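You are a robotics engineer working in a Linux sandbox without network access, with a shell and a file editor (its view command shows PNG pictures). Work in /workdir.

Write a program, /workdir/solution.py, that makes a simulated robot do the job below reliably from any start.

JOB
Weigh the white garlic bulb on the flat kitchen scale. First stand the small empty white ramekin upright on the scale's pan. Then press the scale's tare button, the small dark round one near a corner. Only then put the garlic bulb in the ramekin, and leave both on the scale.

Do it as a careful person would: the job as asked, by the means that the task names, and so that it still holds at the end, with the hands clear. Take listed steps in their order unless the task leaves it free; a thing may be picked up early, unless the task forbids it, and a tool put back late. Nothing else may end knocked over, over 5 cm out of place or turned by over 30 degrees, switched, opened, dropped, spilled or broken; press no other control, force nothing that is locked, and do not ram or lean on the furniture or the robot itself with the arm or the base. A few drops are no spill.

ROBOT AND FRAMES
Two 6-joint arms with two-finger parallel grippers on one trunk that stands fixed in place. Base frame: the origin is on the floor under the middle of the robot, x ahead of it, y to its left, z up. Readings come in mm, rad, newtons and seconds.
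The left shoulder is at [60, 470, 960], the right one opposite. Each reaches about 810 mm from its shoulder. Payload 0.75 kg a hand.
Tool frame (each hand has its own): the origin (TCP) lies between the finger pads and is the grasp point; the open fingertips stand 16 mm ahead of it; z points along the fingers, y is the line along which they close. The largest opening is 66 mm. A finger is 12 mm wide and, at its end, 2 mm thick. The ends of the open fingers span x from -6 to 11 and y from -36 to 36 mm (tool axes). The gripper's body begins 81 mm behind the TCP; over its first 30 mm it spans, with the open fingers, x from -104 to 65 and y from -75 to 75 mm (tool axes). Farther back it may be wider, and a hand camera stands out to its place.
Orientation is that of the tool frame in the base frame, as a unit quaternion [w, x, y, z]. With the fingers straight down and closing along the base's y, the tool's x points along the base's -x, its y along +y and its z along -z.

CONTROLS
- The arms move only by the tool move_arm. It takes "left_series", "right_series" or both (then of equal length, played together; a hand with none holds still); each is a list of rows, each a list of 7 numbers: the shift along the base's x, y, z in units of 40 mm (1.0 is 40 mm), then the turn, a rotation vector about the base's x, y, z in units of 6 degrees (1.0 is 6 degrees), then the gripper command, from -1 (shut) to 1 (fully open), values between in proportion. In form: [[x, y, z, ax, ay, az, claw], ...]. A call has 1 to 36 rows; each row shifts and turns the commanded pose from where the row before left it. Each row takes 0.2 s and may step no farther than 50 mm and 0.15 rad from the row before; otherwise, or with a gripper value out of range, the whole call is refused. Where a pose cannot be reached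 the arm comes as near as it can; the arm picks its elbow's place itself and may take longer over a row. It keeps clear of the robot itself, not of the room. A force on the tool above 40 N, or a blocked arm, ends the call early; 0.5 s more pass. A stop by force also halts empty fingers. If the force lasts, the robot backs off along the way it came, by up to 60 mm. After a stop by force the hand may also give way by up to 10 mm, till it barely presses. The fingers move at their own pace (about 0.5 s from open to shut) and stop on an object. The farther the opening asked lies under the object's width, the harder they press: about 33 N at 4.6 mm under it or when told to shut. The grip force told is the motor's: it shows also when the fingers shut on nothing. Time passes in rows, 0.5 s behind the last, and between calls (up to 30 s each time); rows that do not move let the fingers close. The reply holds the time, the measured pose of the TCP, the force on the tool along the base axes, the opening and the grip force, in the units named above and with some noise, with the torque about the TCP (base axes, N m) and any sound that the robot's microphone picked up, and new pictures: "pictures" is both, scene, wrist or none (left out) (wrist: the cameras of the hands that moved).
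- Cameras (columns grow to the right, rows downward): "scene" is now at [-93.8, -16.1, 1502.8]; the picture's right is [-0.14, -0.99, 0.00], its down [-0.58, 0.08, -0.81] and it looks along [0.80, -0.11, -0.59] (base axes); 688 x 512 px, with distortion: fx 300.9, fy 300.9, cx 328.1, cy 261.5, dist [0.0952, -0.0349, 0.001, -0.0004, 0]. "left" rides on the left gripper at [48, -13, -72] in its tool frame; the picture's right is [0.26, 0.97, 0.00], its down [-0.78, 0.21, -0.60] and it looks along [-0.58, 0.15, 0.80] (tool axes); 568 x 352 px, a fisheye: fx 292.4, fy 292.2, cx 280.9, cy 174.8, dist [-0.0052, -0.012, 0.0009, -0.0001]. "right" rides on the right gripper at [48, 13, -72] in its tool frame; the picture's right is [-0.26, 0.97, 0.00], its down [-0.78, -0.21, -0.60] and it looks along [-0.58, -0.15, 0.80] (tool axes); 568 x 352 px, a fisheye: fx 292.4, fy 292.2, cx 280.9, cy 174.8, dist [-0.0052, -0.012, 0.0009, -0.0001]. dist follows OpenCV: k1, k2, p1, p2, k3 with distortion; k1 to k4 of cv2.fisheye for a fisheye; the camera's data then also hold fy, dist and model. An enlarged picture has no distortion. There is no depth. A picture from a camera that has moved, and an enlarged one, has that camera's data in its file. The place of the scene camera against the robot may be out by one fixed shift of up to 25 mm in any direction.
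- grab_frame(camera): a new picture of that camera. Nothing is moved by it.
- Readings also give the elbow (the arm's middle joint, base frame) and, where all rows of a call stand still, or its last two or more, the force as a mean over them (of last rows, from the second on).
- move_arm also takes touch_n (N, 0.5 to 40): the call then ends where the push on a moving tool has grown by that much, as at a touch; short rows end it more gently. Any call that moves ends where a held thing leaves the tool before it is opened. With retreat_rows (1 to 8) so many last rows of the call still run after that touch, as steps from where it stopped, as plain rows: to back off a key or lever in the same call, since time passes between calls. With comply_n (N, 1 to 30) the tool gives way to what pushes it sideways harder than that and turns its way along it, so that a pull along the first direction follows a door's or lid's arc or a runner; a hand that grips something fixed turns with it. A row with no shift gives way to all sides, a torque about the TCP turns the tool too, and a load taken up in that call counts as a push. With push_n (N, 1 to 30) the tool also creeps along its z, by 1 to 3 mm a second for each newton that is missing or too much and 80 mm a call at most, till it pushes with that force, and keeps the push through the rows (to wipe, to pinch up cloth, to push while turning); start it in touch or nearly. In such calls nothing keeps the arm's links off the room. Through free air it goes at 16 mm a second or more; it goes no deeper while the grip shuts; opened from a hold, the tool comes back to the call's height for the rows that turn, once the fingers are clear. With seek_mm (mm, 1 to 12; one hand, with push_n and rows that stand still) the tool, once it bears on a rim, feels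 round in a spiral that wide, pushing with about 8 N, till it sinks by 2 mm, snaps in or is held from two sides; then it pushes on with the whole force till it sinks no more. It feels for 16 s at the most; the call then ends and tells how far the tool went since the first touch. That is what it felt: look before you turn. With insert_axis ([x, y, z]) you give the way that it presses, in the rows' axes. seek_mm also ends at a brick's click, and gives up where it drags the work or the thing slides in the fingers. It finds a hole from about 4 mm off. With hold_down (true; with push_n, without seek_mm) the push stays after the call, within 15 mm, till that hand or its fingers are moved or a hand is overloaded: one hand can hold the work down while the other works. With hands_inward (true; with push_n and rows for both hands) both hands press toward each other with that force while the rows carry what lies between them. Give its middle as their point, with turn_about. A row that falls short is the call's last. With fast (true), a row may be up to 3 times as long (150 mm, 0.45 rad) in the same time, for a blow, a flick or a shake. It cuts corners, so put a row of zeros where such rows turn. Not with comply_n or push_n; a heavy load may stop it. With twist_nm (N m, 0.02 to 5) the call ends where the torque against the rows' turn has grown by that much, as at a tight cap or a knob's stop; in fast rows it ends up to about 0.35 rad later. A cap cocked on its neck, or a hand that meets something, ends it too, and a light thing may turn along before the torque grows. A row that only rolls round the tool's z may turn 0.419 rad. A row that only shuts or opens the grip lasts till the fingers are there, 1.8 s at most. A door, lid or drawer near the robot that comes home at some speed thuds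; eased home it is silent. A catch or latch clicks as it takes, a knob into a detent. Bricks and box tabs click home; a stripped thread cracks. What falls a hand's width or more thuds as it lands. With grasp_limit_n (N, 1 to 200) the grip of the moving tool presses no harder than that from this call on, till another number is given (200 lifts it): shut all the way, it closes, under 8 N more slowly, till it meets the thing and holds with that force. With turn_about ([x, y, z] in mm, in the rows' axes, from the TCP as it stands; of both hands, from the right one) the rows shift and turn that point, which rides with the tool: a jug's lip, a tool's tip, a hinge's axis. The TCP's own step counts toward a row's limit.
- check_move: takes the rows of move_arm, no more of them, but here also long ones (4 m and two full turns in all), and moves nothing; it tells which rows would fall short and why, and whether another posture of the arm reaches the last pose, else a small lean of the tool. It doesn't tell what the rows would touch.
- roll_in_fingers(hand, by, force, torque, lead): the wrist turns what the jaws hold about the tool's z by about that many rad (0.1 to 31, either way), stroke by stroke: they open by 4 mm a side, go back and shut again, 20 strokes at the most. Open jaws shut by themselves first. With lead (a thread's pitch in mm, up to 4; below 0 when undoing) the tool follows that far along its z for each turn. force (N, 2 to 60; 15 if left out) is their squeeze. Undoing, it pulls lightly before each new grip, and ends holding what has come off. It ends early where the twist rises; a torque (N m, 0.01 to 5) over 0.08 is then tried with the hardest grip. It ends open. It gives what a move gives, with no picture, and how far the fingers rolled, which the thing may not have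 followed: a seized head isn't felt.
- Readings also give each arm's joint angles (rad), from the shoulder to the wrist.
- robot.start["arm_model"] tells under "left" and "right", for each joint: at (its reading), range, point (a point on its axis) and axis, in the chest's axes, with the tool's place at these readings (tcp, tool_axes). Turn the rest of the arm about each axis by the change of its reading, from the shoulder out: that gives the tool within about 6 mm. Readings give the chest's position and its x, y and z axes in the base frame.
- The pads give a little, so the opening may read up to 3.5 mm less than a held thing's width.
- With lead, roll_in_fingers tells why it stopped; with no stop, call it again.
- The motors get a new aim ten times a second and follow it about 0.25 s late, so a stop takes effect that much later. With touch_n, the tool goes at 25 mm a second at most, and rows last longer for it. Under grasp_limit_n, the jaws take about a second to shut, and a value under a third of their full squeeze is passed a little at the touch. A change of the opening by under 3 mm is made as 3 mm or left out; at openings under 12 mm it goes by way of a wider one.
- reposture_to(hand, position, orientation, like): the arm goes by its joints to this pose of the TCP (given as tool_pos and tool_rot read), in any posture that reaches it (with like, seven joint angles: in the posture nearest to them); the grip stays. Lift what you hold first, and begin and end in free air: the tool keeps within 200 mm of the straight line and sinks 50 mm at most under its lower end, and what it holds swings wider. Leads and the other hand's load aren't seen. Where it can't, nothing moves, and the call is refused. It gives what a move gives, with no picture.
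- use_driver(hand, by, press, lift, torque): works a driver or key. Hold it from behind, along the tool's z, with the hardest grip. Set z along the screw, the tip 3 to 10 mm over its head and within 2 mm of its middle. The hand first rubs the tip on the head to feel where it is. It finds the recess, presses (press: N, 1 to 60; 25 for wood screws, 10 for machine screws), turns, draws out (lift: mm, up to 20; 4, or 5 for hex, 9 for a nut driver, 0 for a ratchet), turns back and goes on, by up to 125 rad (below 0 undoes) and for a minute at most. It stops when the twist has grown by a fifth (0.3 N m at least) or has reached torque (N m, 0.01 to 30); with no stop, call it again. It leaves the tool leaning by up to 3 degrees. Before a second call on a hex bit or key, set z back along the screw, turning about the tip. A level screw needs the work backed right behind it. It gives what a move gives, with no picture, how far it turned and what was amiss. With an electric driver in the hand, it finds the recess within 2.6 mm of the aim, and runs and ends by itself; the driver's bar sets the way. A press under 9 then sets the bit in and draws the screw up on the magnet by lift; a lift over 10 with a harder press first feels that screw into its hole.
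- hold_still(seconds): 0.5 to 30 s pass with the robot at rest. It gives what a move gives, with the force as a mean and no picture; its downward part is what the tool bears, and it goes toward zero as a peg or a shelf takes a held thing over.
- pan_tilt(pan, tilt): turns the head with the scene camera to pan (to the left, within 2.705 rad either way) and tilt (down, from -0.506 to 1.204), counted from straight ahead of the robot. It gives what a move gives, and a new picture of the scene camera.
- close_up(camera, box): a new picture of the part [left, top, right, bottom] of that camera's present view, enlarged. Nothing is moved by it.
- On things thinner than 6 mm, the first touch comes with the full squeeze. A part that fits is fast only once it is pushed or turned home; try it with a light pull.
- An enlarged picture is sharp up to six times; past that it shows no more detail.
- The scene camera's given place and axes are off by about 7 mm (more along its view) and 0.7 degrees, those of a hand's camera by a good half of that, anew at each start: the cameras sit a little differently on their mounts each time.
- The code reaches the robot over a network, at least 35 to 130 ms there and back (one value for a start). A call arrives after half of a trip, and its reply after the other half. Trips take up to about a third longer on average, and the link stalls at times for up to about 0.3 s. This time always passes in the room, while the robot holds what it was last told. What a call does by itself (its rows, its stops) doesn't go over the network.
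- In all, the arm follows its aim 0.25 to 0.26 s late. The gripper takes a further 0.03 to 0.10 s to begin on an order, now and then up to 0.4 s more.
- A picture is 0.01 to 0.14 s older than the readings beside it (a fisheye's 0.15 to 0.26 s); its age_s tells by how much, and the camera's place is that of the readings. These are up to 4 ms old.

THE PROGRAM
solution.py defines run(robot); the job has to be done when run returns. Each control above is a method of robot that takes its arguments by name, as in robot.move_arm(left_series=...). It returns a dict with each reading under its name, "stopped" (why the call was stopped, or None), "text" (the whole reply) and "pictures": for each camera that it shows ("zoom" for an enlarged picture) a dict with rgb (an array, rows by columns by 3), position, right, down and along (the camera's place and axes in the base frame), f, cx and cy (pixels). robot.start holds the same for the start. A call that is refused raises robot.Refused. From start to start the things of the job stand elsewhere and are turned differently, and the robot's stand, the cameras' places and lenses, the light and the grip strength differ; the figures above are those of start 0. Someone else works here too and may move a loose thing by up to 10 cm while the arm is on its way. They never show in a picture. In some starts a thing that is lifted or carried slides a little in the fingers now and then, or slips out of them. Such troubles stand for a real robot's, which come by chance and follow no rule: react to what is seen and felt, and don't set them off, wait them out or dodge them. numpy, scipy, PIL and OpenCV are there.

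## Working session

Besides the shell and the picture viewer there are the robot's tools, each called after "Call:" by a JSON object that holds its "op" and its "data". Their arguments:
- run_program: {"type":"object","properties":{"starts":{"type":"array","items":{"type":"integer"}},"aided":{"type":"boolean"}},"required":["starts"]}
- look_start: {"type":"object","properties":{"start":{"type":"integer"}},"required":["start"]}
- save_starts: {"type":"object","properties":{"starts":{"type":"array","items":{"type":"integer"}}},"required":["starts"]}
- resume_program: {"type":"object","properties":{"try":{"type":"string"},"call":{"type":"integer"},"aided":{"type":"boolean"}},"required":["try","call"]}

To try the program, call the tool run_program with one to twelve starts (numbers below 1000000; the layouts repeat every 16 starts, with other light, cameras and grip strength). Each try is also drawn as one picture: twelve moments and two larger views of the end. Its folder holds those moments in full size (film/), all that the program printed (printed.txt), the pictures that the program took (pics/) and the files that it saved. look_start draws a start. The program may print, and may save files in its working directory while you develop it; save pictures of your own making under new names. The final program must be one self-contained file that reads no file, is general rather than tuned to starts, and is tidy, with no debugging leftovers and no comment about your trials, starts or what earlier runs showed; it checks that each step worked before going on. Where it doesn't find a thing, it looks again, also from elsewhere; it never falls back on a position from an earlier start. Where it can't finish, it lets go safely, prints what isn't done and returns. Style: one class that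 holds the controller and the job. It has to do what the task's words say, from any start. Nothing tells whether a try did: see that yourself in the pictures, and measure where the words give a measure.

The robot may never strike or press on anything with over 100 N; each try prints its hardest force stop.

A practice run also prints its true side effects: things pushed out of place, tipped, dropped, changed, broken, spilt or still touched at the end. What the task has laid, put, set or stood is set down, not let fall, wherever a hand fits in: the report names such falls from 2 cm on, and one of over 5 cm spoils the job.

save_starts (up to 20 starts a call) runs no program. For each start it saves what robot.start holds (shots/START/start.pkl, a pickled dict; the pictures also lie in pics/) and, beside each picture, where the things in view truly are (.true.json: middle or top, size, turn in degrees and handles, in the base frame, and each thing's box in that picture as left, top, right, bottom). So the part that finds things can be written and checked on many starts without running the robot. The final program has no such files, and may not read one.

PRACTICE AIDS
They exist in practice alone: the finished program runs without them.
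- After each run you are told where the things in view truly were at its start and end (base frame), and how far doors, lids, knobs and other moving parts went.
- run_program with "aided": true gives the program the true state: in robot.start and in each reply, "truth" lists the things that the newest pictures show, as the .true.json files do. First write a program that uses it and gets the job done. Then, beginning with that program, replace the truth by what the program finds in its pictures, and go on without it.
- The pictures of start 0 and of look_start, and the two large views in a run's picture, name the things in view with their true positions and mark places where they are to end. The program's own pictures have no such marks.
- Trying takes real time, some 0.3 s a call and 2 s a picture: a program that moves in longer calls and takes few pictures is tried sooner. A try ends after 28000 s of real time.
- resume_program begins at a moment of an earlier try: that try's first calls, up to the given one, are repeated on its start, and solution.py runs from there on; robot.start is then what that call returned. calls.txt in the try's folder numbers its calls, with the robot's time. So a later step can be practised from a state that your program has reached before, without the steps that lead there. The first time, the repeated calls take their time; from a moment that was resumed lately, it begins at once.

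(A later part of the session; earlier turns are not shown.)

Call:
{"op": "run_program", "data": {"starts": [126,127,128,129,130,131,132,133]}}

```text
start 126: the program ran to its end; ended at 170 s after 148 calls; force stops 0; side effects: none; picture: runs/025_start126/film.png
truly, at the start (base frame, mm): ramekin middle [424.0, -79.0, 923.0], turned -72.0 degrees; kitchen scale pan top [452.0, 120.0, 918.0], turned 90.0 degrees; kitchen scale tare button middle [556.0, 175.0, 919.0], slid to -0.0 (shut 0.0, open 2.0); garlic bulb middle [525.0, -192.0, 926.0], turned -161.0 degrees; tomato middle [430.0, -300.0, 925.0], turned 90.0 degrees; kitchen scale middle [470.0, 120.0, 909.0], turned 90.0 degrees
truly, at the end (base frame, mm): ramekin middle [440.0, 128.0, 941.0], turned -23.0 degrees; kitchen scale pan top [452.0, 120.0, 918.0], turned 90.0 degrees; kitchen scale tare button middle [556.0, 175.0, 919.0], slid to -0.0 (shut 0.0, open 2.0); garlic bulb middle [435.0, 130.0, 952.0], turned -130.0 degrees; dough ball middle [462.0, 551.0, 919.0]; tomato middle [430.0, -300.0, 925.0], turned 90.0 degrees; dough ball middle [575.0, 479.0, 922.0]; baking tray middle [613.0, 518.0, 913.0], turned 139.0 degrees; dough ball middle [556.0, 653.0, 918.0]; dough ball middle [667.0, 381.0, 917.0]; dough ball middle [669.0, 571.0, 918.0]; kitchen scale middle [470.0, 120.0, 909.0], turned 90.0 degrees
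truly, parts that move: kitchen scale tare button slides from 0 (shut) to 2 (open) mm: -0 at the start, -0 to 2 on the way, -0 at the end
Done.

start 127: the program ran to its end; ended at 157 s after 145 calls; force stops 0; side effects: none; picture: runs/025_start127/film.png
truly, at the start (base frame, mm): ramekin middle [469.0, 24.0, 923.0], turned -34.0 degrees; kitchen scale pan top [452.0, 220.0, 918.0], turned 90.0 degrees; kitchen scale tare button middle [556.0, 275.0, 919.0], slid to -0.0 (shut 0.0, open 2.0); garlic bulb middle [477.0, -94.0, 926.0], turned -8.0 degrees; kitchen scale middle [470.0, 220.0, 909.0], turned 90.0 degrees; tomato middle [430.0, -200.0, 925.0], turned 90.0 degrees
truly, at the end (base frame, mm): ramekin middle [446.0, 225.0, 941.0], turned -35.0 degrees; kitchen scale pan top [452.0, 220.0, 918.0], turned 90.0 degrees; kitchen scale tare button middle [556.0, 275.0, 919.0], slid to -0.0 (shut 0.0, open 2.0); garlic bulb middle [441.0, 229.0, 952.0], turned 51.0 degrees; dough ball middle [462.0, 651.0, 919.0]; dough ball middle [575.0, 579.0, 922.0]; kitchen scale middle [470.0, 220.0, 909.0], turned 90.0 degrees; tomato middle [430.0, -200.0, 925.0], turned 90.0 degrees; baking tray middle [613.0, 618.0, 913.0], turned 139.0 degrees; dough ball middle [667.0, 481.0, 917.0]
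truly, parts that move: kitchen scale tare button slides from 0 (shut) to 2 (open) mm: -0 at the start, -0 to 2 on the way, -0 at the end
Trouble: the garlic has moved.
Trouble: the garlic has moved.
Done.

start 128: the program ran to its end; ended at 177 s after 154 calls; force stops 0; side effects: none; picture: runs/025_start128/film.png
truly, at the start (base frame, mm): ramekin middle [509.0, -37.0, 923.0], turned 85.0 degrees; kitchen scale pan top [452.0, 120.0, 918.0], turned 90.0 degrees; kitchen scale tare button middle [556.0, 175.0, 919.0], slid to -0.0 (shut 0.0, open 2.0); garlic bulb middle [396.0, -165.0, 926.0], turned -118.0 degrees; kitchen scale middle [470.0, 120.0, 909.0], turned 90.0 degrees; tomato middle [430.0, -300.0, 925.0], turned 90.0 degrees
truly, at the end (base frame, mm): ramekin middle [438.0, 125.0, 941.0], turned 107.0 degrees; kitchen scale pan top [452.0, 120.0, 918.0], turned 90.0 degrees; kitchen scale tare button middle [556.0, 175.0, 919.0], slid to -0.0 (shut 0.0, open 2.0); garlic bulb middle [438.0, 122.0, 952.0], turned -98.0 degrees; dough ball middle [462.0, 551.0, 919.0]; tomato middle [430.0, -300.0, 925.0], turned 90.0 degrees; dough ball middle [575.0, 479.0, 922.0]; baking tray middle [613.0, 518.0, 913.0], turned 139.0 degrees; dough ball middle [556.0, 653.0, 918.0]; dough ball middle [667.0, 381.0, 917.0]; dough ball middle [669.0, 571.0, 918.0]; kitchen scale middle [470.0, 120.0, 909.0], turned 90.0 degrees
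truly, parts that move: kitchen scale tare button slides from 0 (shut) to 2 (open) mm: -0 at the start, -0 to 2 on the way, -0 at the end
Done.

start 129: the program ran to its end; ended at 139 s after 122 calls; force stops 0; side effects: none; picture: runs/025_start129/film.png
truly, at the start (base frame, mm): ramekin middle [341.0, -94.0, 923.0], turned -138.0 degrees; kitchen scale pan top [352.0, 120.0, 918.0], turned 90.0 degrees; kitchen scale tare button middle [456.0, 175.0, 919.0], slid to -0.0 (shut 0.0, open 2.0); garlic bulb middle [395.0, -203.0, 926.0], turned -164.0 degrees; kitchen scale middle [370.0, 120.0, 909.0], turned 90.0 degrees; tomato middle [330.0, -300.0, 925.0], turned 90.0 degrees; flour bowl middle [615.0, 46.0, 940.0], turned 90.0 degrees; serving spoon middle [619.0, 1.0, 955.0], turned 93.0 degrees; basil sprig middle [673.0, -144.0, 986.0], turned 88.0 degrees; basil sprig middle [677.0, -194.0, 995.0], turned 89.0 degrees
truly, at the end (base frame, mm): ramekin middle [344.0, 126.0, 941.0], turned -158.0 degrees; kitchen scale pan top [352.0, 120.0, 918.0], turned 90.0 degrees; kitchen scale tare button middle [456.0, 175.0, 919.0], slid to -0.0 (shut 0.0, open 2.0); garlic bulb middle [342.0, 128.0, 952.0], turned -134.0 degrees; dough ball middle [362.0, 551.0, 919.0]; dough ball middle [475.0, 479.0, 922.0]; tomato middle [330.0, -300.0, 925.0], turned 90.0 degrees; baking tray middle [513.0, 518.0, 913.0], turned 139.0 degrees; dough ball middle [456.0, 653.0, 918.0]; dough ball middle [567.0, 381.0, 917.0]; dough ball middle [569.0, 571.0, 918.0]; dough ball middle [665.0, 479.0, 917.0]; kitchen scale middle [370.0, 120.0, 909.0], turned 90.0 degrees; basil sprig middle [677.0, -194.0, 995.0], turned 89.0 degrees
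truly, parts that move: kitchen scale tare button slides from 0 (shut) to 2 (open) mm: -0 at the start, -0 to 2 on the way, -0 at the end
Done.

start 130: the program ran to its end; ended at 132 s after 120 calls; force stops 0; side effects: none; picture: runs/025_start130/film.png
truly, at the start (base frame, mm): ramekin middle [352.0, -69.0, 923.0], turned 179.0 degrees; kitchen scale pan top [402.0, 120.0, 918.0], turned 90.0 degrees; kitchen scale tare button middle [506.0, 175.0, 919.0], slid to -0.0 (shut 0.0, open 2.0); garlic bulb middle [466.0, -188.0, 926.0], turned -135.0 degrees; tomato middle [380.0, -300.0, 925.0], turned 90.0 degrees; kitchen scale middle [420.0, 120.0, 909.0], turned 90.0 degrees; serving spoon middle [669.0, 1.0, 955.0], turned 93.0 degrees; basil sprig middle [727.0, -194.0, 995.0], turned 89.0 degrees; basil sprig middle [723.0, -144.0, 986.0], turned 88.0 degrees
truly, at the end (base frame, mm): ramekin middle [400.0, 123.0, 941.0], turned -175.0 degrees; kitchen scale pan top [402.0, 120.0, 918.0], turned 90.0 degrees; kitchen scale tare button middle [506.0, 175.0, 919.0], slid to -0.0 (shut 0.0, open 2.0); garlic bulb middle [399.0, 123.0, 952.0], turned -106.0 degrees; dough ball middle [412.0, 551.0, 919.0]; tomato middle [380.0, -300.0, 925.0], turned 90.0 degrees; dough ball middle [525.0, 479.0, 922.0]; baking tray middle [563.0, 518.0, 913.0], turned 139.0 degrees; dough ball middle [506.0, 653.0, 918.0]; dough ball middle [617.0, 381.0, 917.0]; dough ball middle [619.0, 571.0, 918.0]; kitchen scale middle [420.0, 120.0, 909.0], turned 90.0 degrees
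truly, parts that move: kitchen scale tare button slides from 0 (shut) to 2 (open) mm: -0 at the start, -0 to 2 on the way, -0 at the end
Done.

start 131: the program ran to its end; ended at 129 s after 117 calls; force stops 0; side effects: none; picture: runs/025_start131/film.png
truly, at the start (base frame, mm): ramekin middle [444.0, -24.0, 923.0], turned 58.0 degrees; kitchen scale pan top [402.0, 170.0, 918.0], turned 90.0 degrees; kitchen scale tare button middle [506.0, 225.0, 919.0], slid to -0.0 (shut 0.0, open 2.0); garlic bulb middle [440.0, -135.0, 926.0], turned 109.0 degrees; kitchen scale middle [420.0, 170.0, 909.0], turned 90.0 degrees; tomato middle [380.0, -250.0, 925.0], turned 90.0 degrees; serving spoon middle [669.0, 51.0, 955.0], turned 93.0 degrees; flour bowl middle [665.0, 96.0, 940.0], turned 90.0 degrees
truly, at the end (base frame, mm): ramekin middle [395.0, 172.0, 941.0], turned 49.0 degrees; kitchen scale pan top [402.0, 170.0, 918.0], turned 90.0 degrees; kitchen scale tare button middle [506.0, 225.0, 919.0], slid to -0.0 (shut 0.0, open 2.0); garlic bulb middle [389.0, 178.0, 952.0], turned 170.0 degrees; dough ball middle [412.0, 601.0, 919.0]; dough ball middle [525.0, 529.0, 922.0]; tomato middle [380.0, -250.0, 925.0], turned 90.0 degrees; baking tray middle [563.0, 568.0, 913.0], turned 139.0 degrees; dough ball middle [617.0, 431.0, 917.0]; kitchen scale middle [420.0, 170.0, 909.0], turned 90.0 degrees; dough ball middle [506.0, 703.0, 918.0]; dough ball middle [619.0, 621.0, 918.0]
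truly, parts that move: kitchen scale tare button slides from 0 (shut) to 2 (open) mm: -0 at the start, -0 to 2 on the way, -0 at the end
Done.

start 132: the program ran to its end; ended at 106 s after 100 calls; force stops 0; side effects: none; picture: runs/025_start132/film.png
truly, at the start (base frame, mm): ramekin middle [432.0, -133.0, 923.0], turned 0.0 degrees; kitchen scale pan top [452.0, 70.0, 918.0], turned 90.0 degrees; kitchen scale tare button middle [556.0, 125.0, 919.0], slid to -0.0 (shut 0.0, open 2.0); garlic bulb middle [387.0, -251.0, 926.0], turned 106.0 degrees; kitchen scale middle [470.0, 70.0, 909.0], turned 90.0 degrees; tomato middle [430.0, -350.0, 925.0], turned 90.0 degrees
truly, at the end (base frame, mm): ramekin middle [442.0, 66.0, 941.0], turned 19.0 degrees; kitchen scale pan top [452.0, 70.0, 918.0], turned 90.0 degrees; kitchen scale tare button middle [556.0, 125.0, 919.0], slid to -0.0 (shut 0.0, open 2.0); garlic bulb middle [444.0, 70.0, 952.0], turned -166.0 degrees; tomato middle [430.0, -350.0, 925.0], turned 90.0 degrees; dough ball middle [462.0, 501.0, 919.0]; dough ball middle [575.0, 429.0, 922.0]; dough ball middle [556.0, 603.0, 918.0]; baking tray middle [613.0, 468.0, 913.0], turned 139.0 degrees; dough ball middle [669.0, 521.0, 918.0]; dough ball middle [667.0, 331.0, 917.0]
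truly, parts that move: kitchen scale tare button slides from 0 (shut) to 2 (open) mm: -0 at the start, -0 to 2 on the way, -0 at the end
Done.

start 133: the program ran to its end; ended at 118 s after 98 calls; force stops 0; side effects: none; picture: runs/025_start133/film.png
truly, at the start (base frame, mm): ramekin middle [368.0, -171.0, 923.0], turned 136.0 degrees; kitchen scale pan top [402.0, 70.0, 918.0], turned 90.0 degrees; kitchen scale tare button middle [506.0, 125.0, 919.0], slid to -0.0 (shut 0.0, open 2.0); garlic bulb middle [459.0, -304.0, 926.0], turned 97.0 degrees; tomato middle [380.0, -350.0, 925.0], turned 90.0 degrees; dough ball middle [412.0, 501.0, 919.0]; dough ball middle [525.0, 429.0, 922.0]; dough ball middle [506.0, 603.0, 918.0]; baking tray middle [563.0, 468.0, 913.0], turned 139.0 degrees; kitchen scale middle [420.0, 70.0, 909.0], turned 90.0 degrees; dough ball middle [619.0, 521.0, 918.0]; dough ball middle [617.0, 331.0, 917.0]; serving spoon middle [669.0, -49.0, 955.0], turned 93.0 degrees
truly, at the end (base frame, mm): ramekin middle [393.0, 64.0, 941.0], turned 154.0 degrees; kitchen scale pan top [402.0, 70.0, 918.0], turned 90.0 degrees; kitchen scale tare button middle [506.0, 125.0, 919.0], slid to -0.0 (shut 0.0, open 2.0); garlic bulb middle [397.0, 72.0, 952.0], turned 134.0 degrees; tomato middle [380.0, -350.0, 925.0], turned 90.0 degrees; dough ball middle [412.0, 501.0, 919.0]; dough ball middle [525.0, 429.0, 922.0]; dough ball middle [506.0, 603.0, 918.0]; baking tray middle [563.0, 468.0, 913.0], turned 139.0 degrees; dough ball middle [619.0, 521.0, 918.0]; dough ball middle [617.0, 331.0, 917.0]
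truly, parts that move: kitchen scale tare button slides from 0 (shut) to 2 (open) mm: -0 at the start, -0 to 2 on the way, -0 at the end
Done.
```

View /workdir/dev/ends.png

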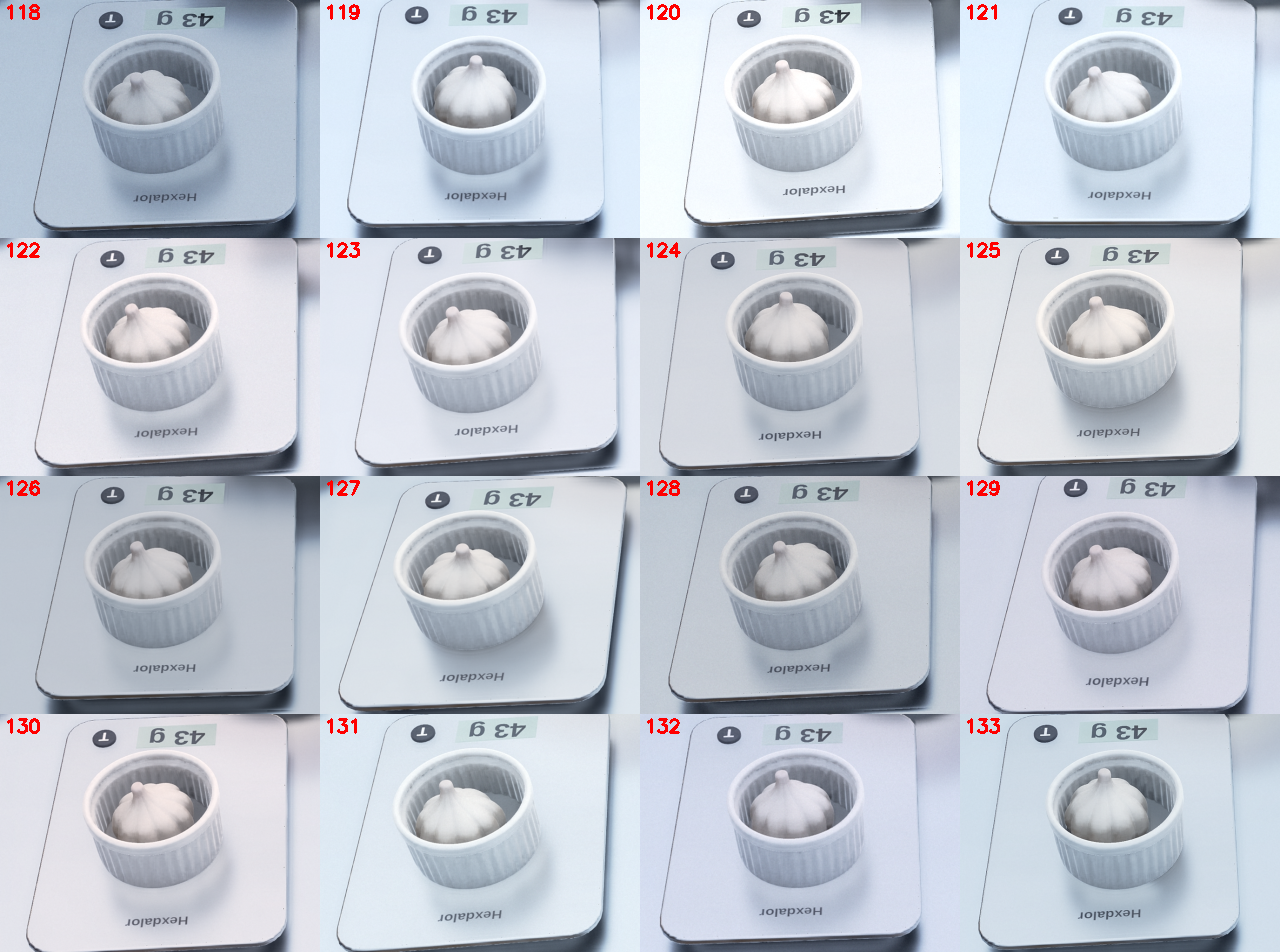

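View /workdir/dev/z1.png

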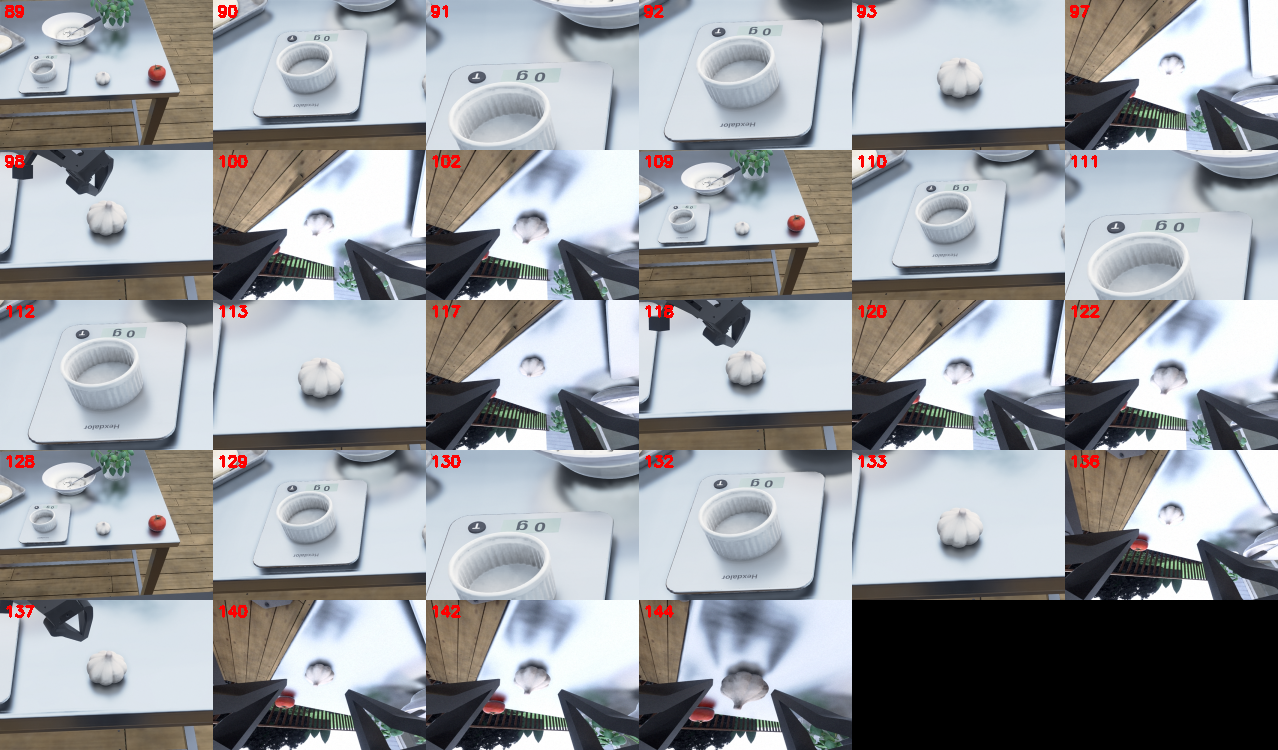

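View /workdir/dev/z2.png

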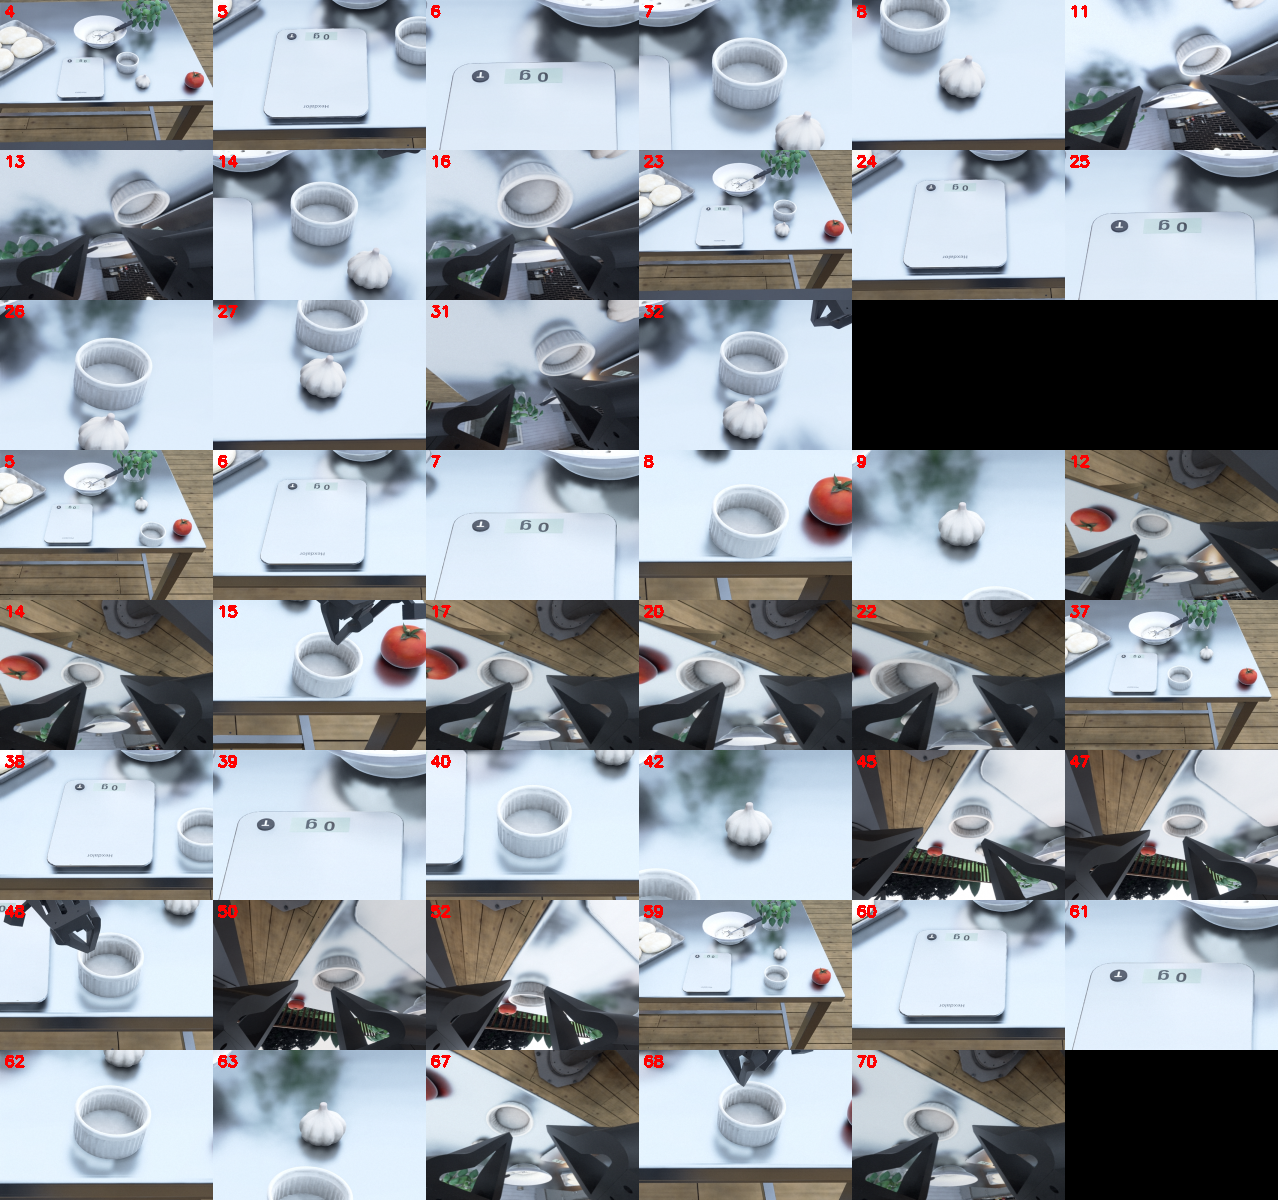

